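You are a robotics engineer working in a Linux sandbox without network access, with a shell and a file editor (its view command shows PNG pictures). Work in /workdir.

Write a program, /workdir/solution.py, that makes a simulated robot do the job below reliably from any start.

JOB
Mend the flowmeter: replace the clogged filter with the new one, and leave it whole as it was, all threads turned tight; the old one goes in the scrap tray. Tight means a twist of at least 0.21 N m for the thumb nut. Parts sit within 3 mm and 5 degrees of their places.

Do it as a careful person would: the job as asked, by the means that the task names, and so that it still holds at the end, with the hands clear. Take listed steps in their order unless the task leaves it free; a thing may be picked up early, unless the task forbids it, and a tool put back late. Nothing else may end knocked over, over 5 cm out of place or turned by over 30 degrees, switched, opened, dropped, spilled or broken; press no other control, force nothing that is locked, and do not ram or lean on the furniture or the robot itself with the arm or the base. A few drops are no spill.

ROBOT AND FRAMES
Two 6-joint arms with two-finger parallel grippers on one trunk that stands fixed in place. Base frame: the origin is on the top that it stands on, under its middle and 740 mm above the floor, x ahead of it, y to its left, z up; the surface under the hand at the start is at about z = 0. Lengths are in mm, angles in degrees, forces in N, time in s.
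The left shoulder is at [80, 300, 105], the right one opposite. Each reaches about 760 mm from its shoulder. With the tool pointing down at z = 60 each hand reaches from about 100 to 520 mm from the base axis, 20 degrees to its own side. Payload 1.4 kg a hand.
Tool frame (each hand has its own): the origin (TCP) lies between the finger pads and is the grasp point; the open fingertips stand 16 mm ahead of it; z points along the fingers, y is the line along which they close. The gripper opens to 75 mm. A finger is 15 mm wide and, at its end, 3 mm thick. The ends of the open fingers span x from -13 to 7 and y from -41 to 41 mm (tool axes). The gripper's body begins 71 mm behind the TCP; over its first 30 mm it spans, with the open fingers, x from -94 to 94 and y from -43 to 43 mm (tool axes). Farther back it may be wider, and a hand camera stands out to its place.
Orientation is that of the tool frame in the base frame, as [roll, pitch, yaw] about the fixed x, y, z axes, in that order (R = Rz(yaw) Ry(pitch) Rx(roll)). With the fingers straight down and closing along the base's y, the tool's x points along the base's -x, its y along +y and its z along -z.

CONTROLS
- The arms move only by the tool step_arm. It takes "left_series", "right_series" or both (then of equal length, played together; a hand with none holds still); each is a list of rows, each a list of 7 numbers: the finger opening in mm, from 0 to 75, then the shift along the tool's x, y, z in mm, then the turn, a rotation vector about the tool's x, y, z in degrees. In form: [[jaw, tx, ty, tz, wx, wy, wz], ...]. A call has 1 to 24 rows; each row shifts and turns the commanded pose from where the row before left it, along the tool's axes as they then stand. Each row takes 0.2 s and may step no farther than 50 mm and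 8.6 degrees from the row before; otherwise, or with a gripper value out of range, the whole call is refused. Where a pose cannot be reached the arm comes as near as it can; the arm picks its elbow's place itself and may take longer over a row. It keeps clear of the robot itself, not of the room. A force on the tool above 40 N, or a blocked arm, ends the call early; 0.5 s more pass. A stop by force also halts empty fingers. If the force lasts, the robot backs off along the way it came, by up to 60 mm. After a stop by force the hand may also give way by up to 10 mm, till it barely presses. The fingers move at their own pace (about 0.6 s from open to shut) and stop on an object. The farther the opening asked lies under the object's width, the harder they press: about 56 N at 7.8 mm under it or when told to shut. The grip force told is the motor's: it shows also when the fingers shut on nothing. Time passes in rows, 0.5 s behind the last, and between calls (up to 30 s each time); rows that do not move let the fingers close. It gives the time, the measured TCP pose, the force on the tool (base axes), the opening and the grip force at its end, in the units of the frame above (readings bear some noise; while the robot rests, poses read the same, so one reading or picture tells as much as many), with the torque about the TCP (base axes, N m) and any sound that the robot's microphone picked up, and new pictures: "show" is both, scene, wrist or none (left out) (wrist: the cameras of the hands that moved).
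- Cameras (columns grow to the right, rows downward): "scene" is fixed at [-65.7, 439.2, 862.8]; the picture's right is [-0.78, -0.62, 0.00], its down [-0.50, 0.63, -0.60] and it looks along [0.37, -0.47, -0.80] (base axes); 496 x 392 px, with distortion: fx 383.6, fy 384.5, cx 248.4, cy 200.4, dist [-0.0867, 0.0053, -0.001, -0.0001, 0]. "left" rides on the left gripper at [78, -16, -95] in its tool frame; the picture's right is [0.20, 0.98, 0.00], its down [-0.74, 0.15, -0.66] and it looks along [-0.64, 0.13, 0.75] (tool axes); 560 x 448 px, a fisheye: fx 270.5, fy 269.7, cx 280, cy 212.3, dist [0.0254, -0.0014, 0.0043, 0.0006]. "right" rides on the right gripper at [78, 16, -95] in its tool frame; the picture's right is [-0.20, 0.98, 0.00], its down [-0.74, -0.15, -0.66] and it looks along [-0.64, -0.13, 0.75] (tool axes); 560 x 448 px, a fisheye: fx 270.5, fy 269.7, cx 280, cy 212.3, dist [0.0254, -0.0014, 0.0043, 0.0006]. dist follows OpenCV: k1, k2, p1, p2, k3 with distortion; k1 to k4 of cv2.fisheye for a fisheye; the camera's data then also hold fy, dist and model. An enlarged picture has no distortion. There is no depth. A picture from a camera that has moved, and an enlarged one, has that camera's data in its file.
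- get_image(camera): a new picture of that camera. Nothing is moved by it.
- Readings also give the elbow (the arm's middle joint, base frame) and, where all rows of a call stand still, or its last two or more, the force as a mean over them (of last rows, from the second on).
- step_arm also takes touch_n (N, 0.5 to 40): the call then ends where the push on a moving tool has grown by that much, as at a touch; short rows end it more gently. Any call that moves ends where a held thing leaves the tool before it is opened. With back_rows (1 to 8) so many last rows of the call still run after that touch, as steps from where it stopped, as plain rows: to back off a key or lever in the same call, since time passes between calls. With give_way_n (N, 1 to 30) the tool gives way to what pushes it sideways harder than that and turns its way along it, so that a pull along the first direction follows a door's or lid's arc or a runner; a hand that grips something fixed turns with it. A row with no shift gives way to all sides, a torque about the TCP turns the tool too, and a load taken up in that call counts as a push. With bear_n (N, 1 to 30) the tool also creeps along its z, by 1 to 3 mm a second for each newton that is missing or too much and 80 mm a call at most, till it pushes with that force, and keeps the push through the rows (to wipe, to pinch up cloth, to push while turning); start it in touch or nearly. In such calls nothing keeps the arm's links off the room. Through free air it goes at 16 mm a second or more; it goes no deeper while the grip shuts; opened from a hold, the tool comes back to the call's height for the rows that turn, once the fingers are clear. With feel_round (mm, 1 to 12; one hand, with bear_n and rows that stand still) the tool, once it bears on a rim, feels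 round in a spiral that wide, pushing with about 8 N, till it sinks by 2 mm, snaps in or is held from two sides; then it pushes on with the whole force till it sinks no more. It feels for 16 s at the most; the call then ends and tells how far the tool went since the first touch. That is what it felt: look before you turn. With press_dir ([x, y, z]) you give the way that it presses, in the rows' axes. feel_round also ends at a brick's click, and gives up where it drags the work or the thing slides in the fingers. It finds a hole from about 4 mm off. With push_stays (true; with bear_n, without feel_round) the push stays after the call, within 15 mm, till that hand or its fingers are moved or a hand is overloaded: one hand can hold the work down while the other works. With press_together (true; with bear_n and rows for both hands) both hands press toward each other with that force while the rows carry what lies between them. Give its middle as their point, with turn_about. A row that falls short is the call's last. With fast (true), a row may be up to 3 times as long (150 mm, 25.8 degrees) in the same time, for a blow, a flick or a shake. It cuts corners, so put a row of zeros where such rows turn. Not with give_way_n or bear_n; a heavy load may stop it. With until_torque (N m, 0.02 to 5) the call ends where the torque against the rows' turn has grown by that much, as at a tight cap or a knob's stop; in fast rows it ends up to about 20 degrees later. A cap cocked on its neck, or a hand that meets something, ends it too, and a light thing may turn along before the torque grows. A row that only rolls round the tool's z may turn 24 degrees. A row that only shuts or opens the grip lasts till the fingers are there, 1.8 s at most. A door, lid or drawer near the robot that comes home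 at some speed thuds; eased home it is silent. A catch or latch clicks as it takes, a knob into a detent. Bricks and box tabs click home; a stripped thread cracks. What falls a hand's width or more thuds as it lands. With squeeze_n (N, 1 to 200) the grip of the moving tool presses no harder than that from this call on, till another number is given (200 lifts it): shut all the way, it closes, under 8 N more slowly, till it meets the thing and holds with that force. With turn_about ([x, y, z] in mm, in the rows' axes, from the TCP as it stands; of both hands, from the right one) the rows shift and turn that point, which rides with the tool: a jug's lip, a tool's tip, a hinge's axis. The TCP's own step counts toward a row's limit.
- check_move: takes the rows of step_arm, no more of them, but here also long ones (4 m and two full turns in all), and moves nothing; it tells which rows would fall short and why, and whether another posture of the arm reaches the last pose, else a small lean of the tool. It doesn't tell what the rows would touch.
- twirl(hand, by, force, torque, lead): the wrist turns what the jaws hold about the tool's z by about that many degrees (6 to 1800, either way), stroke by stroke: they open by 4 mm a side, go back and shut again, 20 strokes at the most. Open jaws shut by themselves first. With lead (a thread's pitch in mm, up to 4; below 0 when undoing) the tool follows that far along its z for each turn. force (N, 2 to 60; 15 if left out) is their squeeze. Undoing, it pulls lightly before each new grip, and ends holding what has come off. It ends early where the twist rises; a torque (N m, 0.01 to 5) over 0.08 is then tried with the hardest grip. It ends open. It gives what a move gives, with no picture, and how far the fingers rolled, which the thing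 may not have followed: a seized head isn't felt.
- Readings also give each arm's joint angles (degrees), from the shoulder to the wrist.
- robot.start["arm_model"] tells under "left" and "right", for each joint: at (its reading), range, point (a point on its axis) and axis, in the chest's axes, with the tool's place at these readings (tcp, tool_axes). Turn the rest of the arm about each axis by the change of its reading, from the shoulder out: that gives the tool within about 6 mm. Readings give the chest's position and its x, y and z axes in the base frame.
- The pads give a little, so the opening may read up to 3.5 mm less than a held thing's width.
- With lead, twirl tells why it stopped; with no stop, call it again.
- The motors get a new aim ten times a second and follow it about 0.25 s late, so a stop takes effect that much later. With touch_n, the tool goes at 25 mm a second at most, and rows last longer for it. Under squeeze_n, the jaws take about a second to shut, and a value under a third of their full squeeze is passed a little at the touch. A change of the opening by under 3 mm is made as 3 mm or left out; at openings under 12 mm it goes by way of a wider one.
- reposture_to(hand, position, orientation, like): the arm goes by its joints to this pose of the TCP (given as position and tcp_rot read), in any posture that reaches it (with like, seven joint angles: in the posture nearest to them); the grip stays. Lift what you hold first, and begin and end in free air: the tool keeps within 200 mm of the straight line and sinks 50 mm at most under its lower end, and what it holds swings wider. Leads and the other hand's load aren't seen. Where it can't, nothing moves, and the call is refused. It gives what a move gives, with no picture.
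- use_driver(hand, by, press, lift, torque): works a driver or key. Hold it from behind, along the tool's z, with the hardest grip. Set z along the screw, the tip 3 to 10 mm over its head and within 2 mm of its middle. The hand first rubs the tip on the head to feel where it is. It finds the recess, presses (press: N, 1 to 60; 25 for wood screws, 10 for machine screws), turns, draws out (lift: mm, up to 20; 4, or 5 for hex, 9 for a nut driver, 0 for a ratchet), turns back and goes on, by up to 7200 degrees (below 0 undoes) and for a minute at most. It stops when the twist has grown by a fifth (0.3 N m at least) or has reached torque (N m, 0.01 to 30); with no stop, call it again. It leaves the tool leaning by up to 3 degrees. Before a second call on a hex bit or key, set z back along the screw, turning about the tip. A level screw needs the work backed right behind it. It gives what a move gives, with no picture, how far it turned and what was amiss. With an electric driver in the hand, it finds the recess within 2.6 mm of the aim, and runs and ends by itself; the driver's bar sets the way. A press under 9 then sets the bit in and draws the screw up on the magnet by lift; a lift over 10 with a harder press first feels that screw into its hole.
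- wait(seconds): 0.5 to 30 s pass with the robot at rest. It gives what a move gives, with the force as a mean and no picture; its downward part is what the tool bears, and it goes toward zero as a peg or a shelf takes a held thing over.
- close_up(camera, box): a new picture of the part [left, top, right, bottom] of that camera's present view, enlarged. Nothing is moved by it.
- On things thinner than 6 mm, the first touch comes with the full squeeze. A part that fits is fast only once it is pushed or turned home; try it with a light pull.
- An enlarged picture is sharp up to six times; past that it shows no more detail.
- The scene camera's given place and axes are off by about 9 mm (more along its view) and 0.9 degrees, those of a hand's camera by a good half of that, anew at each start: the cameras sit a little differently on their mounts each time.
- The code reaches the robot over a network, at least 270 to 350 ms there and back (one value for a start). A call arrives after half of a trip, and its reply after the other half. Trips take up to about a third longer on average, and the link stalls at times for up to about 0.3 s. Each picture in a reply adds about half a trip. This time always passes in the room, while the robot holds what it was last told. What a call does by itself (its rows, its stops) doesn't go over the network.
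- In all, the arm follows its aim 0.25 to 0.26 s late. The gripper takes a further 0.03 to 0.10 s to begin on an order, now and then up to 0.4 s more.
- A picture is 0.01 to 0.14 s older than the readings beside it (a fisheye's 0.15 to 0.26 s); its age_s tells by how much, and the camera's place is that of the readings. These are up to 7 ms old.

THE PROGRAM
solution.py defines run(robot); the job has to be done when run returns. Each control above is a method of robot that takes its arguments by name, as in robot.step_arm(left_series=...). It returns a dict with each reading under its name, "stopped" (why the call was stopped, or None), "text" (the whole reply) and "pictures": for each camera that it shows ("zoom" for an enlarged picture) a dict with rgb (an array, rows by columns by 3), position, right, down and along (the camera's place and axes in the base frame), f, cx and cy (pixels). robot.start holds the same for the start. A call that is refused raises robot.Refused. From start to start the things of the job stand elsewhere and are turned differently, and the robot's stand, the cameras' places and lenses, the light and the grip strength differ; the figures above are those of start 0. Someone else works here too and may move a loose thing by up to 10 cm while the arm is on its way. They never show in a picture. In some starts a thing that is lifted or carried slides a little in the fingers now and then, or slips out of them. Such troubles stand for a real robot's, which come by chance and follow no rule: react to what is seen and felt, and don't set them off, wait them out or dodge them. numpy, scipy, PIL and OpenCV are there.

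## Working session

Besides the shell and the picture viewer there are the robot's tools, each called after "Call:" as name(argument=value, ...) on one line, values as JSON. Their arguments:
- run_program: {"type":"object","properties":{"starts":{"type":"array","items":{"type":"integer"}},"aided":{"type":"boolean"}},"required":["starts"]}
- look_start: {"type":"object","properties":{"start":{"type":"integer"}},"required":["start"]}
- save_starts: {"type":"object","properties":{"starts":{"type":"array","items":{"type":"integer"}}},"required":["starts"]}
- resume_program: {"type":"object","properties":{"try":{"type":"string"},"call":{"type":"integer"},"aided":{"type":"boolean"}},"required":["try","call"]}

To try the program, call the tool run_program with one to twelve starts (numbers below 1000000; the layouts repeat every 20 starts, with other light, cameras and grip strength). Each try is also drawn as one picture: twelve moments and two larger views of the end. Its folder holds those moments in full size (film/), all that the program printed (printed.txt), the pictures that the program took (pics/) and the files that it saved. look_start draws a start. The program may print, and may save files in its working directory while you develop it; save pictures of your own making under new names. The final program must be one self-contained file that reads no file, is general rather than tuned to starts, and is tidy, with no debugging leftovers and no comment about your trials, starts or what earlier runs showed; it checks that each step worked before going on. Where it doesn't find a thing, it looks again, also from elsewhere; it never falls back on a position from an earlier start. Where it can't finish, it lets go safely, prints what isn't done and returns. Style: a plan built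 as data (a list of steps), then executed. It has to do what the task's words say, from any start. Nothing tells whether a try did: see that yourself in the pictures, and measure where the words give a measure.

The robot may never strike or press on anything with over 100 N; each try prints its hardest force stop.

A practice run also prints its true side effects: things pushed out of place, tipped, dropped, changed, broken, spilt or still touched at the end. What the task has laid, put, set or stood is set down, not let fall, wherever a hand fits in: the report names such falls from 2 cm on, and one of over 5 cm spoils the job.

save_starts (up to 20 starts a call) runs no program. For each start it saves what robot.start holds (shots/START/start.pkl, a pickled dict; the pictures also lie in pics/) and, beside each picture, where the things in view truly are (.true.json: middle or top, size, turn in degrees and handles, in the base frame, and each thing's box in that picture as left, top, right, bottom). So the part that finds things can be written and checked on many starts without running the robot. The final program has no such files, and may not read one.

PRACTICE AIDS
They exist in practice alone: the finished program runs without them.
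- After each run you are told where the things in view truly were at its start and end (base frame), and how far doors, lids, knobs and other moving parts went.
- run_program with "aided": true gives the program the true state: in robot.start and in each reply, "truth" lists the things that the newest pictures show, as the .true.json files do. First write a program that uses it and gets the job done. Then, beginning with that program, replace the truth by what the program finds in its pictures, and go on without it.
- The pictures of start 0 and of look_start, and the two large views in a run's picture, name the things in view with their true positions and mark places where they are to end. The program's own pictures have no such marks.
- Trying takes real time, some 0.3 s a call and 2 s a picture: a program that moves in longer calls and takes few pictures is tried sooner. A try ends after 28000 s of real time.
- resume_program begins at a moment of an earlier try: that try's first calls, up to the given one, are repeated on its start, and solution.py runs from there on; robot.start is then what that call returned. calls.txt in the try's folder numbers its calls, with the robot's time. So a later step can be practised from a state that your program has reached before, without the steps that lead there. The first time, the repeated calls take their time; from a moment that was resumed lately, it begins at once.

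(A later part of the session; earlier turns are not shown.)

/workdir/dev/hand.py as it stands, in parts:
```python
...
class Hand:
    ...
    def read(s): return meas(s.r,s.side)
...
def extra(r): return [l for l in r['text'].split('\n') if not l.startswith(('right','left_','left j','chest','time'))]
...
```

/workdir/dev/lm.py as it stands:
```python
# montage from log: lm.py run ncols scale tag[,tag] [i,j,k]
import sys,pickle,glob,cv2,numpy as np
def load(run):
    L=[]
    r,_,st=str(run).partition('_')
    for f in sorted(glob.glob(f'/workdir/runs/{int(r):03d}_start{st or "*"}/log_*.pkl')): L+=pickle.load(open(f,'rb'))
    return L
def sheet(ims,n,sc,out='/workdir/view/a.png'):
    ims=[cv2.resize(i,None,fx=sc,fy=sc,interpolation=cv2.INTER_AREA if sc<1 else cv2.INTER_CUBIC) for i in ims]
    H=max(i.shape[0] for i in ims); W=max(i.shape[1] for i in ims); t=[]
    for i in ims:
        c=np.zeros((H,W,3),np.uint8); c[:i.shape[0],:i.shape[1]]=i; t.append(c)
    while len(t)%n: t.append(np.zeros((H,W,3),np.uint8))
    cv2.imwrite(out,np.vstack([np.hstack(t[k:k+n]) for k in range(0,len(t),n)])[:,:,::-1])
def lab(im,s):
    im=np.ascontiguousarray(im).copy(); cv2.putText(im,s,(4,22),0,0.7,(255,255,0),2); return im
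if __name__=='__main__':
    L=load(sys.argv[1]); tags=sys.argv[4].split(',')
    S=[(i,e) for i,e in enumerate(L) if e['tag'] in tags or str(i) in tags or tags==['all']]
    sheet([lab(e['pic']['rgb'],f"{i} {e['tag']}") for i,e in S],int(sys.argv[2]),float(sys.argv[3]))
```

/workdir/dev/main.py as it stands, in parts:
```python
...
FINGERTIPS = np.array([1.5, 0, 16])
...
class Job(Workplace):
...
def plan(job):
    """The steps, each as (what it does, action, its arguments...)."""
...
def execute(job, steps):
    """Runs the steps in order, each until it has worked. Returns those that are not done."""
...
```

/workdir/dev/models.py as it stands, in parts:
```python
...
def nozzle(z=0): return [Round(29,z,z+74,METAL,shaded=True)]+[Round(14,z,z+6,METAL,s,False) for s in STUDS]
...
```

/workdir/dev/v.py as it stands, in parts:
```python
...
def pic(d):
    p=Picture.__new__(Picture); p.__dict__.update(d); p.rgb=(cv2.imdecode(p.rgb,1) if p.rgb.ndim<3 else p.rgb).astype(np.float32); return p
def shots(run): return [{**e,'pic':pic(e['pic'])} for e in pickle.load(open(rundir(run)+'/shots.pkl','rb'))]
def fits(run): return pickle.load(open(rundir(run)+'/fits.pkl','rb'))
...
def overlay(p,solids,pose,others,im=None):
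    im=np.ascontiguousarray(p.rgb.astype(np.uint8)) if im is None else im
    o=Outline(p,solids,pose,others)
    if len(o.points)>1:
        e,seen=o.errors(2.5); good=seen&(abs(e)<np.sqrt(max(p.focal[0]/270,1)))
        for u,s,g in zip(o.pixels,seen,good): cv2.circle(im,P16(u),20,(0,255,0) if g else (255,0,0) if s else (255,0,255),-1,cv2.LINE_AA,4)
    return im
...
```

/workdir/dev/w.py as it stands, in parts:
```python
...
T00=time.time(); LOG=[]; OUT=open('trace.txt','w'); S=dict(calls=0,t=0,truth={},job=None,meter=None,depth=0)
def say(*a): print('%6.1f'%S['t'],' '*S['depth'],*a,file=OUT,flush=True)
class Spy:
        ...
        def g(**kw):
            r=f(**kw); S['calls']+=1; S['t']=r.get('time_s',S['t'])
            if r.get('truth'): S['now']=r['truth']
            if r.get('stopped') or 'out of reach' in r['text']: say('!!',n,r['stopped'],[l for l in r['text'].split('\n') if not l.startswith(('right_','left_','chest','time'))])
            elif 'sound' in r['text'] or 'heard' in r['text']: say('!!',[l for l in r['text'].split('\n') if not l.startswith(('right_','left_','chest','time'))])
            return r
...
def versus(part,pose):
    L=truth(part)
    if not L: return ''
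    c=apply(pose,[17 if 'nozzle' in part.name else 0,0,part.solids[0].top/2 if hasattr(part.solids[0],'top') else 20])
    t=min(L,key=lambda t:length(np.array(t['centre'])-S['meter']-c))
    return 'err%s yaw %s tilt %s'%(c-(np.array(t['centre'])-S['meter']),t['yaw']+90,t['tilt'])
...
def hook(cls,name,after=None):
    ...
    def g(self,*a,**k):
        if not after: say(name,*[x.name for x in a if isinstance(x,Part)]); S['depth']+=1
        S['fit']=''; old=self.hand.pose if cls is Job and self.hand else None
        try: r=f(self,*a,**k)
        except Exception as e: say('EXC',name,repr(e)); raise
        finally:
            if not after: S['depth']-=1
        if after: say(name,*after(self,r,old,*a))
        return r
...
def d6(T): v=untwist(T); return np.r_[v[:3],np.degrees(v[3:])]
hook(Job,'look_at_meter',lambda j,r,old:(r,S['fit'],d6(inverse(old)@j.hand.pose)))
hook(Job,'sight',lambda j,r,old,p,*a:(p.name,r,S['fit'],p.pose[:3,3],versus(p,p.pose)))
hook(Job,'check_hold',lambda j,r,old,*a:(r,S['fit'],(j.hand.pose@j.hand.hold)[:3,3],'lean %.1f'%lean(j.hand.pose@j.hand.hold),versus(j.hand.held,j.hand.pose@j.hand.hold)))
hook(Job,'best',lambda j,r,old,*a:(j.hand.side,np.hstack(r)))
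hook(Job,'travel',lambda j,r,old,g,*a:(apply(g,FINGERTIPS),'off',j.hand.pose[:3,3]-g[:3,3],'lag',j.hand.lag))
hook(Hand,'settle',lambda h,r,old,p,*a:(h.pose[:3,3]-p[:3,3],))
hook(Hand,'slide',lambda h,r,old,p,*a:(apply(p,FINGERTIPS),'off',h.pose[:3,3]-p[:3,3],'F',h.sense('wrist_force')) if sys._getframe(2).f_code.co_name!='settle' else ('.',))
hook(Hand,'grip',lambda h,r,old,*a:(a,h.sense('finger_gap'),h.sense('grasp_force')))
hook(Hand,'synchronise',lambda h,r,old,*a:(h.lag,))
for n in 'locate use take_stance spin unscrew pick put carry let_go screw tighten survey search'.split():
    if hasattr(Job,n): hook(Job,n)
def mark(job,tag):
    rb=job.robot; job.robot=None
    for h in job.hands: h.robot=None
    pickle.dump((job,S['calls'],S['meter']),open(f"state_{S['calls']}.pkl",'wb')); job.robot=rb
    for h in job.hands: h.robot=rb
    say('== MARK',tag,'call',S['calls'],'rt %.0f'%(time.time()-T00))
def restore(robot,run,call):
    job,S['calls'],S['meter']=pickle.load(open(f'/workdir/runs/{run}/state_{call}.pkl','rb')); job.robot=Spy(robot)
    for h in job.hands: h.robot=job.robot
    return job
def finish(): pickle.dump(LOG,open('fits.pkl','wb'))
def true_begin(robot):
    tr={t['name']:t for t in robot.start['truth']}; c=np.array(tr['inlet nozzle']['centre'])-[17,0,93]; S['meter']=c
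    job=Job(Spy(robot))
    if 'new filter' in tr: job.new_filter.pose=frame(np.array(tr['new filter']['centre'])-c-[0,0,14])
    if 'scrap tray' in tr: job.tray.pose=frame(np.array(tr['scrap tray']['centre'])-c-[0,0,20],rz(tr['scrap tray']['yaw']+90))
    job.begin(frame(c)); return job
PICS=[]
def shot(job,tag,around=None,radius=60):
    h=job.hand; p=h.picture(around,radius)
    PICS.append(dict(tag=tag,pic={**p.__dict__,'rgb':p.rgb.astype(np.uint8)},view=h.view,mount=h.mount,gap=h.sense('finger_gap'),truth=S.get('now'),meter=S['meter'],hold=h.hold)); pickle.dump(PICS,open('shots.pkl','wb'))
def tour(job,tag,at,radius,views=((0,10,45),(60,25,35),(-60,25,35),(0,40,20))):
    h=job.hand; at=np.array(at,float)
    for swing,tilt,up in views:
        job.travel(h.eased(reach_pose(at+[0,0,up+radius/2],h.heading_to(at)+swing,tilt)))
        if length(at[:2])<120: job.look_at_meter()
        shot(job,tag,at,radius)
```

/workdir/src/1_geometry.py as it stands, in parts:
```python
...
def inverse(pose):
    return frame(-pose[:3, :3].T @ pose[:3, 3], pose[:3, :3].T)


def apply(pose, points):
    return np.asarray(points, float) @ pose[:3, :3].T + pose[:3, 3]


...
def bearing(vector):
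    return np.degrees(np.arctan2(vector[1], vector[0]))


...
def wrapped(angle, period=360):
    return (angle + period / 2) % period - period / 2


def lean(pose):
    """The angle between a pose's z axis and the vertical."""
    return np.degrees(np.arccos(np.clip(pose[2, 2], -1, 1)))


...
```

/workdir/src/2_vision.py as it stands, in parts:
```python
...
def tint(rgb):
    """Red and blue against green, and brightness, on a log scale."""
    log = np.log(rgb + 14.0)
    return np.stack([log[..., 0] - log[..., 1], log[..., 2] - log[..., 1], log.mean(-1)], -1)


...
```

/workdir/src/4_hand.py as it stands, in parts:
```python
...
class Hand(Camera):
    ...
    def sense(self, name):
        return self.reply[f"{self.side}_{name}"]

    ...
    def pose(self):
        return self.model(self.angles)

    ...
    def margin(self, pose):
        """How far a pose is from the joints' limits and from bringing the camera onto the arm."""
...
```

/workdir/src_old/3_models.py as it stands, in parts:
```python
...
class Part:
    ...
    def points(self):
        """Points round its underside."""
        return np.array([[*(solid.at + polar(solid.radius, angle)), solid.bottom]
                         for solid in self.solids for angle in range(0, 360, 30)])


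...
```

```bash
cd /workdir; python3 - <<'EOF'
p='/workdir/dev/w.py'; s=open(p).read()
a=s.index("hook(Job,'look_at_meter'"); b=s.index("PICS=[]")
s=s[:a]+'''hook(Job,'look_at_meter',lambda j,r,old:(r,S['fit'],d6(inverse(old)@j.hand.pose)))
hook(Job,'sight',lambda j,r,old,p,c,*a:(p.name,c.name,r,S['fit'],*((p.pose[:3,3],'%.1f'%bearing(p.pose[:,0]),versus(p,p.pose)) if r else ())))
hook(Job,'check_hold',lambda j,r,old,*a:(r,S['fit'],(j.hand.pose@j.hand.hold)[:3,3],'lean %.1f'%lean(j.hand.pose@j.hand.hold),'yaw %.1f'%bearing((j.hand.pose@j.hand.hold)[:,0]),'hold',j.hand.hold[:3,3],versus(j.hand.held,j.hand.pose@j.hand.hold)))
hook(Job,'best',lambda j,r,old,*a:(j.hand.side,np.hstack([x for x in r if np.ndim(x)<2])))
hook(Job,'spot_meter',lambda j,r,old,c:(c.name,r,S['fit'],inverse(j.posts.pose)[:3,3],'%.1f'%bearing(inverse(j.posts.pose)[:,0]),S['meter']))
hook(Job,'free_spot',lambda j,r,old,*a:(r[:3,3],))
hook(Job,'travel',lambda j,r,old,g,*a:(j.hand.side,apply(g,FINGERTIPS),'off',j.hand.pose[:3,3]-g[:3,3],'lag',j.hand.lag))
hook(Hand,'ease_down',lambda h,r,old,p,*a:(apply(p,FINGERTIPS),'off',h.pose[:3,3]-p[:3,3]))
hook(Hand,'slide',lambda h,r,old,p,*a:(apply(p,FINGERTIPS),'off',h.pose[:3,3]-p[:3,3],'F',h.sense('wrist_force')) if sys._getframe(2).f_code.co_name!='ease_down' else None)
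hook(Hand,'move',lambda h,r,old,p,*a:('tz',h.sense('torque')[2],'gap',h.sense('finger_gap'),'yawlag %.1f'%wrapped(bearing(h.pose[:,1])-bearing(p[-1][:,1])),'off',h.pose[:3,3]-p[-1][:3,3],'F',h.sense('wrist_force')) if sys._getframe(2).f_code.co_name=='tighten' else None)
hook(Hand,'grip',lambda h,r,old,*a:(a,h.sense('finger_gap'),h.sense('grasp_force')))
hook(Hand,'synchronise',lambda h,r,old,*a:(h.lag,))
hook(Hand,'calibrate_mount',lambda h,r,old,*a:(r,S['fit']))
for n in 'locate use take_stance spin take put let_go tighten spot recover drop_out check_place'.split(): hook(Job,n)
def cams(job): return job.hands+[job.scene]
def mark(job,tag):
    rb=job.scene.robot
    for h in cams(job): h.robot=None
    pickle.dump((job,S['calls'],S['meter'],tag),open(f"state_{S['calls']}.pkl",'wb'))
    for h in cams(job): h.robot=rb
    say('== MARK',tag,'call',S['calls'],'rt %.0f'%(time.time()-T00))
def finish(): pickle.dump(LOG,open('fits.pkl','wb'))
def go(robot,resume=None,last=None,extra=None):
    rb=Spy(robot); first=0
    if resume:
        job,S['calls'],S['meter'],(first,_)=pickle.load(open(f'/workdir/runs/{resume[0]}/state_{resume[1]}.pkl','rb'))
        for h in cams(job): h.robot=rb
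    else:
        tr={t['name']:t for t in robot.start.get('truth') or []}
        if 'inlet nozzle' in tr: S['meter']=((np.array(tr['inlet nozzle']['centre'])-[17,0,93])/10).round()*10
        job=Job(rb)
    try:
        steps=plan(job)
        for i in range(first,last or len(steps)):
            mark(job,(i,steps[i][0]))
            if execute(job,steps[i:i+1]): print('NOT DONE',steps[i][0]); break
        else: mark(job,(last,'end')); print('done t=%.0f'%S['t'])
        if extra: extra(job)
    finally: finish()
    return job
'''+s[b:]
s=s.replace("        if after: say(name,*after(self,r,old,*a))","        o=after and after(self,r,old,*a)\n        if o: say(name,*o)")
s=s.replace("old=self.hand.pose if cls is Job and self.hand else None","old=self.hand.pose if cls is Job else None")
open(p,'w').write(s)
EOF
cat > solution.py <<'EOF'
import sys; sys.path.insert(0,'/workdir/dev')
from w import *
def run(robot): go(robot,last=5)
EOF
cd dev; cat > t13.py <<'EOF'
# offline smoke test with a fake robot
import pickle,sys,os; os.chdir('/tmp'); sys.path.insert(0,'/workdir/dev')
from w import *
import w
r=pickle.load(open('/workdir/shots/%s/start.pkl'%sys.argv[1],'rb'))
class R:
    start=r
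    class Refused(Exception): pass
job=Job(R()); print(job.nozzle.radius,job.nozzle.height,job.tray.radius,job.nuts[0].points.shape,[s[0] for s in plan(job)])
print(job.hand.margin(job.hand.pose))
EOF
python3 t13.py 0
```

```text
82.0 74.0 100.26464980241042 (96, 3) ['raise the hands', 'find the flowmeter', 'find the new filter', 'find the scrap tray', 'calibrate the nearer arm', 'take off thumb nut 1', 'take off thumb nut 2', 'take off thumb nut 3', 'set the inlet nozzle aside', 'set the flow straightener aside', 'put the clogged filter in the scrap tray', 'fit the new filter', 'fit the flow straightener', 'fit the inlet nozzle', 'screw thumb nut 1 on tight', 'screw thumb nut 2 on tight', 'screw thumb nut 3 on tight', 'take the hand away']
7.245672007594209
```

Call:
run_program(starts=[1,6,11,14,5,7], aided=true)

```text
start 1: the program ran to its end; ended at 79 s after 45 calls; force stops 0; side effects: none; picture: runs/020_start1/film.png
truly, at the start (base frame, mm): new filter middle [253.0, 562.0, 14.0], turned -53.0 degrees; flow straightener middle [360.0, 250.0, 91.0], turned -90.0 degrees; inlet nozzle middle [377.0, 250.0, 93.0], turned -90.0 degrees; thumb nut middle [428.0, 250.0, 70.0], turned -90.0 degrees; thumb nut middle [326.0, 309.0, 70.0], turned -90.0 degrees; thumb nut middle [326.0, 191.0, 70.0], turned -90.0 degrees; scrap top [284.0, 5.0, 4.0], turned -59.0 degrees; leaflet middle [603.0, 262.0, 133.0], turned -92.0 degrees; notebook middle [640.0, -280.0, 7.0], turned -104.0 degrees; scrap tray middle [284.0, 5.0, 20.0], turned -59.0 degrees; calculator middle [690.0, -90.0, 10.0], turned -84.0 degrees
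truly, at the end (base frame, mm): new filter middle [253.0, 562.0, 14.0], turned -53.0 degrees; flow straightener middle [360.0, 250.0, 91.0], turned -90.0 degrees; inlet nozzle middle [377.0, 250.0, 93.0], turned -90.0 degrees; thumb nut middle [428.0, 250.0, 70.0], turned -90.0 degrees; thumb nut middle [326.0, 309.0, 70.0], turned -90.0 degrees; thumb nut middle [326.0, 191.0, 70.0], turned -90.0 degrees; scrap top [284.0, 5.0, 4.0], turned -59.0 degrees; leaflet middle [603.0, 262.0, 133.0], turned -92.0 degrees; scrap tray middle [284.0, 5.0, 20.0], turned -59.0 degrees
done t=78

start 6: the program ran to its end; ended at 60 s after 33 calls; force stops 0; side effects: none; picture: runs/020_start6/film.png
truly, at the start (base frame, mm): new filter middle [257.0, 270.0, 14.0], turned -72.0 degrees; flow straightener middle [360.0, 100.0, 91.0], turned -90.0 degrees; inlet nozzle middle [377.0, 100.0, 93.0], turned -90.0 degrees; thumb nut middle [428.0, 100.0, 70.0], turned -90.0 degrees; thumb nut middle [326.0, 159.0, 70.0], turned -90.0 degrees; scrap top [301.0, -199.0, 4.0], turned -113.0 degrees; scrap tray middle [301.0, -199.0, 20.0], turned -113.0 degrees; notebook middle [640.0, -430.0, 7.0], turned -104.0 degrees; leaflet middle [648.0, 98.0, 133.0], turned -79.0 degrees; calculator middle [690.0, -240.0, 10.0], turned -84.0 degrees; carton middle [680.0, 570.0, 40.0], turned -85.0 degrees
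truly, at the end (base frame, mm): new filter middle [257.0, 270.0, 14.0], turned -72.0 degrees; flow straightener middle [360.0, 100.0, 91.0], turned -90.0 degrees; inlet nozzle middle [377.0, 100.0, 93.0], turned -90.0 degrees; thumb nut middle [428.0, 100.0, 70.0], turned -90.0 degrees; thumb nut middle [326.0, 159.0, 70.0], turned -90.0 degrees; thumb nut middle [326.0, 41.0, 70.0], turned -90.0 degrees; scrap top [301.0, -199.0, 4.0], turned -113.0 degrees; leaflet middle [648.0, 98.0, 133.0], turned -79.0 degrees; scrap tray middle [301.0, -199.0, 20.0], turned -113.0 degrees
done t=60

start 11: the program ran to its end; ended at 60 s after 33 calls; force stops 0; side effects: none; picture: runs/020_start11/film.png
truly, at the start (base frame, mm): new filter middle [194.0, 522.0, 14.0], turned 78.0 degrees; flow straightener middle [259.0, 250.0, 91.0], turned -89.0 degrees; inlet nozzle middle [276.0, 250.0, 93.0], turned -90.0 degrees; thumb nut middle [328.0, 250.0, 70.0], turned -90.0 degrees; thumb nut middle [226.0, 309.0, 70.0], turned -90.0 degrees; thumb nut middle [226.0, 191.0, 70.0], turned -90.0 degrees; scrap top [171.0, -30.0, 4.0], turned -126.0 degrees; leaflet middle [505.0, 349.0, 133.0], turned -98.0 degrees; notebook middle [540.0, -280.0, 7.0], turned -104.0 degrees; calculator middle [590.0, -90.0, 10.0], turned -84.0 degrees; scrap tray middle [171.0, -30.0, 20.0], turned -126.0 degrees
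truly, at the end (base frame, mm): new filter middle [194.0, 522.0, 14.0], turned 78.0 degrees; flow straightener middle [259.0, 250.0, 91.0], turned -89.0 degrees; inlet nozzle middle [276.0, 250.0, 93.0], turned -90.0 degrees; thumb nut middle [328.0, 250.0, 70.0], turned -90.0 degrees; thumb nut middle [226.0, 309.0, 70.0], turned -90.0 degrees; thumb nut middle [226.0, 191.0, 70.0], turned -90.0 degrees; scrap top [171.0, -30.0, 4.0], turned -126.0 degrees; leaflet middle [505.0, 349.0, 133.0], turned -98.0 degrees; scrap tray middle [171.0, -30.0, 20.0], turned -126.0 degrees
done t=59

start 14: the program ran to its end; ended at 111 s after 70 calls; force stops 0; side effects: none; picture: runs/020_start14/film.png
truly, at the start (base frame, mm): new filter middle [269.0, 446.0, 14.0], turned -163.0 degrees; flow straightener middle [310.0, 250.0, 91.0], turned -90.0 degrees; inlet nozzle middle [327.0, 249.0, 93.0], turned -91.0 degrees; thumb nut middle [378.0, 250.0, 70.0], turned -90.0 degrees; thumb nut middle [276.0, 309.0, 70.0], turned -90.0 degrees; thumb nut middle [276.0, 191.0, 70.0], turned -90.0 degrees; scrap top [330.0, -69.0, 4.0], turned -59.0 degrees; notebook middle [590.0, -280.0, 7.0], turned -104.0 degrees; leaflet middle [544.0, 270.0, 133.0], turned -91.0 degrees; scrap tray middle [330.0, -69.0, 20.0], turned -59.0 degrees; calculator middle [640.0, -90.0, 10.0], turned -84.0 degrees
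truly, at the end (base frame, mm): new filter middle [269.0, 446.0, 14.0], turned -163.0 degrees; flow straightener middle [310.0, 250.0, 91.0], turned -90.0 degrees; inlet nozzle middle [327.0, 249.0, 93.0], turned -91.0 degrees; thumb nut middle [378.0, 250.0, 70.0], turned -90.0 degrees; thumb nut middle [276.0, 309.0, 70.0], turned -90.0 degrees; thumb nut middle [276.0, 191.0, 70.0], turned -90.0 degrees; scrap top [330.0, -69.0, 4.0], turned -59.0 degrees; leaflet middle [544.0, 270.0, 133.0], turned -91.0 degrees; scrap tray middle [330.0, -69.0, 20.0], turned -59.0 degrees
done t=110

start 5: the program ran to its end; ended at 56 s after 37 calls; force stops 0; side effects: none; picture: runs/020_start5/film.png
truly, at the start (base frame, mm): new filter middle [320.0, 380.0, 14.0], turned -163.0 degrees; flow straightener middle [260.0, 150.0, 91.0], turned -90.0 degrees; inlet nozzle middle [277.0, 150.0, 93.0], turned -90.0 degrees; thumb nut middle [328.0, 150.0, 70.0], turned -90.0 degrees; thumb nut middle [226.0, 209.0, 70.0], turned -90.0 degrees; thumb nut middle [226.0, 91.0, 70.0], turned -90.0 degrees; scrap top [168.0, -100.0, 4.0], turned -113.0 degrees; notebook middle [540.0, -380.0, 7.0], turned -104.0 degrees; leaflet middle [536.0, 126.0, 133.0], turned -92.0 degrees; calculator middle [590.0, -190.0, 10.0], turned -84.0 degrees; scrap tray middle [168.0, -100.0, 20.0], turned -113.0 degrees; carton middle [580.0, 620.0, 40.0], turned -85.0 degrees
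truly, at the end (base frame, mm): new filter middle [320.0, 380.0, 14.0], turned -163.0 degrees; flow straightener middle [260.0, 150.0, 91.0], turned -90.0 degrees; inlet nozzle middle [277.0, 150.0, 93.0], turned -90.0 degrees; thumb nut middle [328.0, 150.0, 70.0], turned -90.0 degrees; thumb nut middle [226.0, 209.0, 70.0], turned -90.0 degrees; thumb nut middle [226.0, 91.0, 70.0], turned -90.0 degrees; scrap top [168.0, -100.0, 4.0], turned -113.0 degrees; leaflet middle [536.0, 126.0, 133.0], turned -92.0 degrees; scrap tray middle [168.0, -100.0, 20.0], turned -113.0 degrees; notebook middle [540.0, -380.0, 7.0], turned -104.0 degrees
done t=56

start 7: the program ran to its end; ended at 56 s after 33 calls; force stops 0; side effects: none; picture: runs/020_start7/film.png
truly, at the start (base frame, mm): new filter middle [173.0, 243.0, 14.0], turned -163.0 degrees; flow straightener middle [360.0, 0.0, 91.0], turned -90.0 degrees; inlet nozzle middle [377.0, 0.0, 93.0], turned -90.0 degrees; thumb nut middle [428.0, 0.0, 70.0], turned -90.0 degrees; thumb nut middle [326.0, 59.0, 70.0], turned -90.0 degrees; thumb nut middle [326.0, -59.0, 70.0], turned -90.0 degrees; scrap top [322.0, -293.0, 4.0], turned -85.0 degrees; scrap tray middle [322.0, -293.0, 20.0], turned -85.0 degrees; leaflet middle [630.0, 101.0, 133.0], turned -72.0 degrees; calculator middle [690.0, -340.0, 10.0], turned -84.0 degrees; carton middle [680.0, 470.0, 40.0], turned -85.0 degrees; notebook middle [640.0, -530.0, 7.0], turned -104.0 degrees
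truly, at the end (base frame, mm): new filter middle [173.0, 243.0, 14.0], turned -163.0 degrees; flow straightener middle [360.0, 0.0, 91.0], turned -90.0 degrees; inlet nozzle middle [377.0, 0.0, 93.0], turned -90.0 degrees; thumb nut middle [428.0, 0.0, 70.0], turned -90.0 degrees; thumb nut middle [326.0, 59.0, 70.0], turned -90.0 degrees; thumb nut middle [326.0, -59.0, 70.0], turned -90.0 degrees; scrap top [322.0, -293.0, 4.0], turned -85.0 degrees; scrap tray middle [322.0, -293.0, 20.0], turned -85.0 degrees; leaflet middle [630.0, 101.0, 133.0], turned -72.0 degrees
done t=56
```

```bash
cd /workdir; for s in 1 6 11 14 5 7; do echo "--- $s"; grep -v "travel\|grip\|synchron\|MARK" runs/020_start$s/trace.txt | cut -c1-170; done; grep MARK runs/020_start7/trace.txt
```

```text
--- 1
  14.8  spot_meter scene False  [0. 0. 0.] 0.0 [360. 250.   0.]
  19.7  spot_meter right False  [0. 0. 0.] 0.0 [360. 250.   0.]
  23.1  spot_meter right False  [0. 0. 0.] 0.0 [360. 250.   0.]
  26.5  spot_meter right False  [0. 0. 0.] 0.0 [360. 250.   0.]
  33.7  spot_meter left True #3 share 0.66 n 151 [370. 250.   0.] 0.0 [360. 250.   0.]
  39.8  spot new filter
  39.8   sight new filter scene False #4 share 0.00 n 0
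  39.8   sight new filter scene False #5 share 0.00 n 0
  39.8   sight new filter scene False #6 share 0.48 n 39
  46.4  spot new filter
  46.4   sight new filter left False #7 share 0.17 n 23
  46.4   sight new filter left False #8 share 0.11 n 10
  46.4   sight new filter left False #9 share 0.06 n 1
  52.3  spot new filter
  52.3   sight new filter left True #10 share 0.93 n 89 [-113.4  323.3    4.5] 0.0 err[-6.4 11.3  4.1] yaw 37.0 tilt 0
  56.6  spot scrap tray
  56.6   sight scrap tray scene True #11 share 0.87 n 237 [ -77.9 -237.4   14.1] -59.4 
  56.6  use
  60.7   calibrate_mount True #14 share 0.98 n 159
  65.4   look_at_meter True #16 share 0.87 n 215 [-8.9 -0.3  1.1  1.3 -1.2  0.2]
  69.3   look_at_meter True #17 share 0.85 n 215 [-1.   0.9  0.1 -0.1  0.1 -0.1]
  74.5   look_at_meter True #18 share 0.91 n 266 [-0.5  0.9  0.3  0.  -0.2  0. ]
  78.0   look_at_meter True #19 share 0.84 n 229 [ 0.1  1.5  0.1  0.1 -0.  -0. ]
--- 6
  14.9  spot_meter scene True #3 share 0.68 n 315 [355. 115.   0.] 0.9 [360. 100.   0.]
  18.9  spot new filter
  18.9   sight new filter scene True #4 share 1.00 n 121 [-102.   172.    -1.4] 0.0 err[ 1.   2.  -1.8] yaw 18.0 tilt 0
  21.9  spot scrap tray
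  21.9   sight scrap tray scene False #5 share 0.30 n 73
  21.9   sight scrap tray scene False #6 share 0.15 n 32
  21.9   sight scrap tray scene False #7 share 0.08 n 18
  29.5  spot scrap tray
  29.5   sight scrap tray right False #8 share 0.14 n 34
  29.5   sight scrap tray right True #9 share 0.71 n 120 [ 249.5 -541.3    2.9] -13.9 err[ 308.5 -242.3    2.9] yaw -23.0 tilt 0
  29.5  use
  40.3   calibrate_mount True #12 share 0.99 n 164
  46.2   look_at_meter True #14 share 0.93 n 189 [11.3 17.8  0.  -2.7  2.5  5.7]
  50.2   look_at_meter True #15 share 0.93 n 228 [-1.6  0.5  0.4 -0.3 -0.3  0. ]
  55.6   look_at_meter True #16 share 0.93 n 250 [-0.4  0.8 -0.3 -0.2 -0.1  0.1]
  59.5   look_at_meter True #17 share 0.90 n 235 [ 0.4  1.2  0.3  0.  -0.  -0. ]
--- 11
  14.2  spot_meter scene False  [0. 0. 0.] 0.0 [260. 250.   0.]
  19.1  spot_meter right True #3 share 0.61 n 93 [280. 260.   0.] -1.3 [260. 250.   0.]
  25.4  spot new filter
  25.4   sight new filter scene True #4 share 0.99 n 153 [-87.2 261.6   1.5] -0.0 err[-21.2 -10.4   1.1] yaw 168.0 tilt 0
  28.0  spot scrap tray
  28.0   sight scrap tray scene False #5 share 0.17 n 47
  34.0  spot scrap tray
  34.0   sight scrap tray right False #6 share 0.57 n 109
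  34.0   sight scrap tray right True #7 share 0.62 n 99 [-108.1 -296.2    1.4] -36.0 err[-19.1 -16.2   1.4] yaw -36.0 tilt 0
  34.0  use
  43.0   calibrate_mount True #10 share 0.99 n 150
  46.7   look_at_meter True #12 share 0.86 n 222 [-16.   13.7   4.4   1.6   0.3  -0.2]
  50.7   look_at_meter True #13 share 0.84 n 190 [-0.5  1.  -0.4 -0.1  0.   0.1]
  55.8   look_at_meter True #14 share 0.89 n 246 [-0.8  0.5  0.2 -0.1 -0.   0. ]
  59.4   look_at_meter True #15 share 0.84 n 206 [ 0.4 -0.4 -0.  -0.1  0.   0. ]
--- 14
  14.1  spot_meter scene True #3 share 0.68 n 307 [320. 240.   0.] -0.3 [310. 250.   0.]
  17.9  spot new filter
  17.9   sight new filter scene False #4 share 0.00 n 0
  17.9   sight new filter scene False #5 share 0.09 n 9
  17.9   sight new filter scene False #6 share 0.22 n 21
  25.9  spot new filter
  25.9   sight new filter right False #7 share 0.00 n 0
  25.9   sight new filter right False #8 share 0.10 n 2
  25.9   sight new filter right False #9 share 0.10 n 10
  31.6  spot new filter
  31.6   sight new filter right False #10 share 0.21 n 15
  31.6   sight new filter right False #11 share 0.10 n 8
  31.6   sight new filter right False #12 share 0.00 n 0
  36.9  spot new filter
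  36.9   sight new filter right False #13 share 0.19 n 18
  36.9   sight new filter right False #14 share 0.11 n 9
  46.3  spot new filter
  46.3   sight new filter left False #15 share 0.14 n 9
  46.3   sight new filter left False #16 share 0.00 n 0
  46.3   sight new filter left False #17 share 0.00 n 0
  51.5  spot new filter
  51.5   sight new filter left True #18 share 0.95 n 121 [-65.9 201.6   2.4] -0.0 err[-24.9   5.6   2. ] yaw -73.0 tilt 0
  56.6  spot scrap tray
  56.6   sight scrap tray scene False #19 share 0.50 n 117
  56.6   sight scrap tray scene False #20 share 0.21 n 56
  56.6   sight scrap tray scene False #21 share 0.05 n 13
  64.1  spot scrap tray
  64.1   sight scrap tray left False #22 share 0.00 n 0
  64.1   sight scrap tray left False #23 share 0.43 n 108
  64.1   sight scrap tray left False #24 share 0.11 n 19
  69.9  spot scrap tray
  69.9   sight scrap tray left False #25 share 0.28 n 42
  69.9   sight scrap tray left False #26 share 0.25 n 24
  69.9   sight scrap tray left False #27 share 0.11 n 17
  75.6  spot scrap tray
  82.6  spot scrap tray
  82.6   sight scrap tray right True #28 share 0.59 n 112 [ 205.  -527.6    1.6] 76.0 err[ 185.  -208.6    1.6] yaw 31.0 tilt 0
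  82.6  use
  92.5   calibrate_mount True #31 share 0.99 n 172
  96.6   look_at_meter True #33 share 0.89 n 247 [-12.2  -7.1   0.4  -1.   -2.4   4.9]
 101.3   look_at_meter True #34 share 0.77 n 198 [ 0.1  0.4 -0.1  0.1  0.1  0.2]
 106.6   look_at_meter True #35 share 0.93 n 269 [-0.1 -1.1  0.6  0.3 -0.2  0.1]
 110.2   look_at_meter True #36 share 0.86 n 241 [ 0.2  1.6  0.3  0.2 -0.  -0.1]
--- 5
  14.0  spot_meter scene True #3 share 0.65 n 290 [265. 160.   0.] 0.5 [260. 150.   0.]
  17.5  spot new filter
  17.5   sight new filter scene True #4 share 1.00 n 119 [ 60.6 231.7  -0.8] 0.0 err[ 0.6  1.7 -1.2] yaw -73.0 tilt 0
  19.9  spot scrap tray
  19.9   sight scrap tray scene False #5 share 0.12 n 31
  19.9   sight scrap tray scene False #6 share 0.10 n 24
  19.9   sight scrap tray scene False #7 share 0.35 n 60
  27.0  spot scrap tray
  27.0   sight scrap tray right False #8 share 0.13 n 25
  27.0   sight scrap tray right False #9 share 0.57 n 109
  27.0   sight scrap tray right False #10 share 0.07 n 14
  32.3  spot scrap tray
  32.3   sight scrap tray right True #11 share 0.77 n 203 [ 243.8 -535.6    8.1] -16.6 err[ 335.8 -285.6    8.1] yaw -23.0 tilt 0
  32.3  use
  39.0   calibrate_mount True #14 share 0.99 n 169
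  43.4   look_at_meter True #16 share 0.93 n 219 [ 1.1  9.8  0.2 -2.4 -1.4 -1. ]
  47.2   look_at_meter True #17 share 0.93 n 237 [-0.5  0.6  0.1 -0.2 -0.2 -0. ]
  52.3   look_at_meter True #18 share 0.96 n 266 [-0.7  0.6  0.2 -0.2 -0.2  0.1]
  55.7   look_at_meter True #19 share 0.92 n 246 [ 0.6  0.4  0.3 -0.   0.  -0. ]
--- 7
  14.7  spot_meter scene True #3 share 0.66 n 267 [360.  20.   0.] 0.9 [360.   0.   0.]
  18.2  spot new filter
  18.2   sight new filter scene False #4 share 0.08 n 8
  18.2   sight new filter scene False #5 share 0.03 n 4
  18.2   sight new filter scene False #6 share 0.07 n 7
  25.0  spot new filter
  25.0   sight new filter right False #7 share 0.39 n 51
  25.0   sight new filter right True #8 share 0.69 n 81 [-166.5  319.4    2.6] -0.0 err[20.5 76.4  2.2] yaw -73.0 tilt 0
  31.2  spot scrap tray
  31.2   sight scrap tray scene True #9 share 0.60 n 166 [ -23.7 -276.7   -2.6] 3.6 err[14.3 16.3 -2.6] yaw 5.0 tilt 0
  31.2  use
  36.6   calibrate_mount True #12 share 0.99 n 168
  42.9   look_at_meter True #14 share 0.86 n 204 [14.3 11.  -0.4  0.4 -0.1 -0.7]
  46.9   look_at_meter True #15 share 0.95 n 252 [ 0.1  0.7  0.6 -0.1 -0.1  0.1]
  52.2   look_at_meter True #16 share 0.97 n 266 [-0.1 -0.1  0.2  0.  -0.1  0.1]
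  55.7   look_at_meter True #17 share 0.89 n 235 [ 0.3  2.2 -0.  -0.1 -0.  -0. ]
   0.0  == MARK (0, 'raise the hands') call 0 rt 0
  13.2  == MARK (1, 'find the flowmeter') call 6 rt 7
  14.7  == MARK (2, 'find the new filter') call 9 rt 10
  25.0  == MARK (3, 'find the scrap tray') call 18 rt 20
  31.2  == MARK (4, 'calibrate the nearer arm') call 21 rt 25
  55.7  == MARK (5, 'end') call 33 rt 42
```

```bash
cd /workdir/dev; cat > t14.py <<'EOF'
from v import *
ims=[]
for a in sys.argv[3:]:
    run,idx=a.split(':'); F=fits(run)
    for i in map(int,idx.split(',')):
        e=F[i]; ims.append(lab(overlay(pic(e['pic']),e['solids'],e['fit'].pose,e['others']),"%s #%d %.2f"%(run,i,e['fit'].share)))
sheet(ims,int(sys.argv[1]),float(sys.argv[2]))
EOF
python3 t14.py 4 0.6 20_6:0,5,8,9 20_5:0,5,9,11 20_7:4,8,9 20_14:19,23 20_11:5,7 20_1:6
```

```text
(no output)
```

View /workdir/view/a.png

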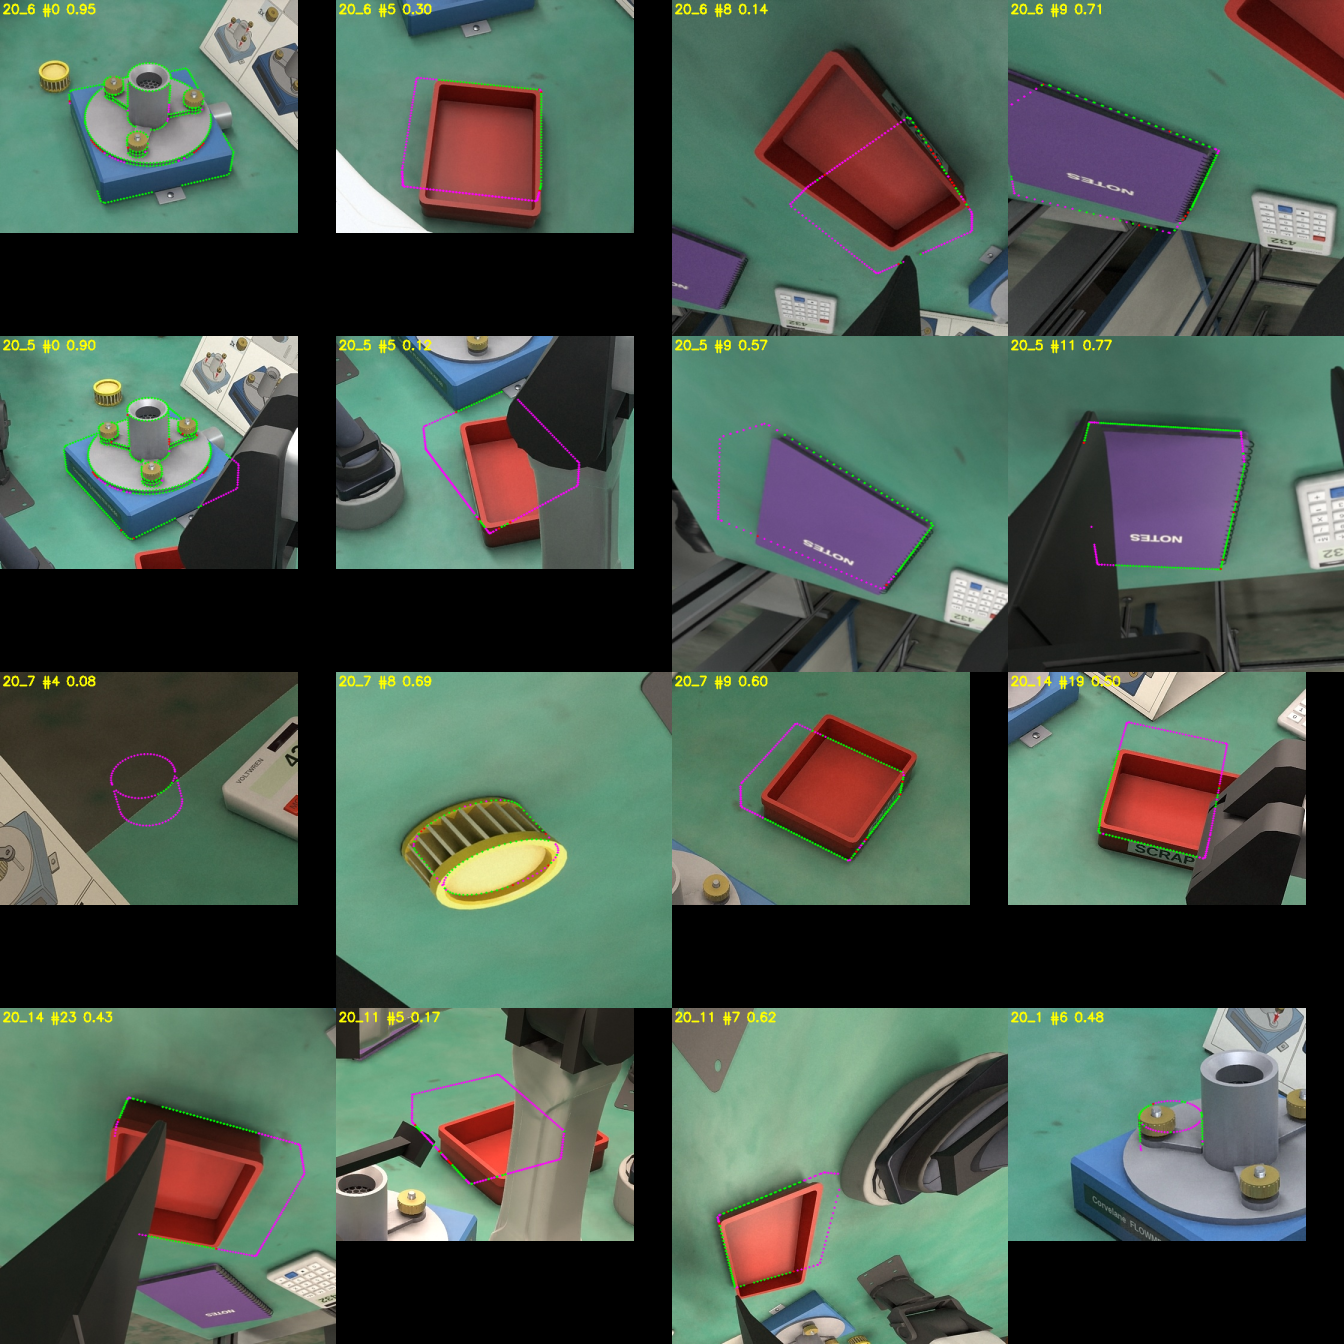

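```bash
cd /workdir/dev; cat > t15.py <<'EOF'
from v import *
import json
for s in range(20):
    r=pickle.load(open(f'../shots/{s}/start.pkl','rb')); o=[]
    for c in ('scene','left','right'):
        t=tint(r['pictures'][c]['rgb'].astype(float)).reshape(-1,3); g=t[(t[:,0]<-0.2)&(t[:,1]<0.05)&(t[:,2]>4.2)]
        red=t[(t[:,0]>0.6)&(abs(t[:,1])<0.35)]
        o.append('%s %s %s'%(np.median(g,0),np.percentile(g[:,0],[5,95]),np.median(red,0)[:2] if len(red)>100 else ''))
    print(s,' | '.join(o))
for e in shots(19)[1:2]+shots(18)[:0]:
    t=tint(e['pic'].rgb); print(t[150,280],t[240,280],t[50,50])
EOF
python3 t15.py
```

```text
0 [-0.3  -0.21  5.1 ] [-0.41 -0.23] [ 0.96 -0.19] | [-0.33 -0.21  4.98] [-0.46 -0.24]  | [-0.35 -0.22  4.95] [-0.42 -0.26] [ 0.81 -0.16]
1 [-0.4  -0.1   5.02] [-0.54 -0.29] [ 0.9  -0.08] | [-0.41 -0.14  4.95] [-0.5  -0.32]  | [-0.44 -0.1   4.76] [-0.52 -0.32] [ 0.83 -0.06]
2 [-0.37 -0.13  4.8 ] [-0.47 -0.24] [ 0.81 -0.08] | [-0.37 -0.14  4.91] [-0.49 -0.27]  | [-0.38 -0.14  5.04] [-0.46 -0.27] [ 0.73 -0.09]
3 [-0.33 -0.17  5.12] [-0.46 -0.24] [ 0.9  -0.14] | [-0.33 -0.18  4.83] [-0.43 -0.24]  | [-0.38 -0.14  5.04] [-0.44 -0.26] [ 0.77 -0.09]
4 [-0.35 -0.18  4.92] [-0.46 -0.24] [ 0.77 -0.12] | [-0.34 -0.16  4.81] [-0.46 -0.25]  | [-0.32 -0.19  4.76] [-0.39 -0.24] [ 0.8  -0.11]
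5 [-0.41 -0.14  4.93] [-0.52 -0.29] [ 0.84 -0.1 ] | [-0.38 -0.17  4.82] [-0.51 -0.3 ]  | [-0.41 -0.15  4.87] [-0.48 -0.3 ] [ 0.93 -0.12]
6 [-0.38 -0.14  4.96] [-0.49 -0.25] [ 0.71 -0.07] | [-0.35 -0.15  4.92] [-0.48 -0.26]  | [-0.41 -0.14  5.  ] [-0.48 -0.3 ] [ 0.71 -0.08]
7 [-0.31 -0.23  4.66] [-0.43 -0.23] [ 1.02 -0.21] | [-0.36 -0.19  4.95] [-0.48 -0.26]  | [-0.37 -0.19  4.89] [-0.47 -0.27] [ 0.74 -0.11]
8 [-0.4  -0.13  4.93] [-0.48 -0.27] [ 0.75 -0.08] | [-0.35 -0.12  5.03] [-0.46 -0.27]  | [-0.34 -0.14  4.91] [-0.42 -0.25] [ 0.79 -0.06]
9 [-0.35 -0.19  4.97] [-0.45 -0.23] [ 0.84 -0.15] | [-0.3  -0.16  4.87] [-0.44 -0.22]  | [-0.36 -0.19  4.95] [-0.44 -0.26] [ 0.73 -0.11]
10 [-0.31 -0.19  5.02] [-0.42 -0.23] [ 1.02 -0.18] | [-0.32 -0.17  5.09] [-0.45 -0.24]  | [-0.37 -0.18  4.91] [-0.44 -0.24] [ 0.68 -0.11]
11 [-0.27 -0.2   5.1 ] [-0.38 -0.21] [ 1.06 -0.22] | [-0.33 -0.22  4.86] [-0.43 -0.24]  | [-0.35 -0.2   4.98] [-0.44 -0.25] [ 0.89 -0.16]
12 [-0.34 -0.15  5.16] [-0.45 -0.25] [ 0.83 -0.11] | [-0.37 -0.16  5.  ] [-0.47 -0.28]  | [-0.32 -0.18  5.01] [-0.39 -0.23] [ 1.01 -0.15]
13 [-0.36 -0.21  5.01] [-0.46 -0.23] [ 0.87 -0.16] | [-0.34 -0.2   5.11] [-0.46 -0.25]  | [-0.37 -0.19  5.29] [-0.45 -0.24] [ 0.89 -0.15]
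14 [-0.31 -0.17  5.1 ] [-0.43 -0.23] [ 0.95 -0.15] | [-0.34 -0.2   4.97] [-0.44 -0.26] [ 0.82 -0.22] | [-0.26 -0.27  4.96] [-0.33 -0.21] [ 0.93 -0.22]
15 [-0.32 -0.2   5.05] [-0.43 -0.22] [ 0.63 -0.14] | [-0.36 -0.16  4.97] [-0.49 -0.27]  | [-0.38 -0.19  5.01] [-0.46 -0.26] [ 0.95 -0.12]
16 [-0.32 -0.16  5.08] [-0.43 -0.22] [ 0.78 -0.11] | [-0.35 -0.17  4.96] [-0.47 -0.26]  | [-0.32 -0.18  5.01] [-0.38 -0.22] [ 0.81 -0.12]
17 [-0.36 -0.1   4.95] [-0.47 -0.25] [ 0.78 -0.04] | [-0.29 -0.17  4.84] [-0.41 -0.22]  | [-0.33 -0.15  4.86] [-0.4  -0.25] [ 0.77 -0.09]
18 [-0.36 -0.16  4.92] [-0.46 -0.25] [ 0.85 -0.12] | [-0.35 -0.18  4.9 ] [-0.47 -0.26]  | [-0.3  -0.24  4.85] [-0.35 -0.22] [ 0.76 -0.15]
19 [-0.44 -0.12  5.04] [-0.55 -0.29] [ 0.87 -0.1 ] | [-0.38 -0.18  4.89] [-0.47 -0.28] [ 0.81 -0.11] | [-0.36 -0.17  5.01] [-0.45 -0.26] [ 1.02 -0.13]
[-0.68 -0.01  4.64] [-0.7   0.01  4.98] [-0.39 -0.16  5.04]
```

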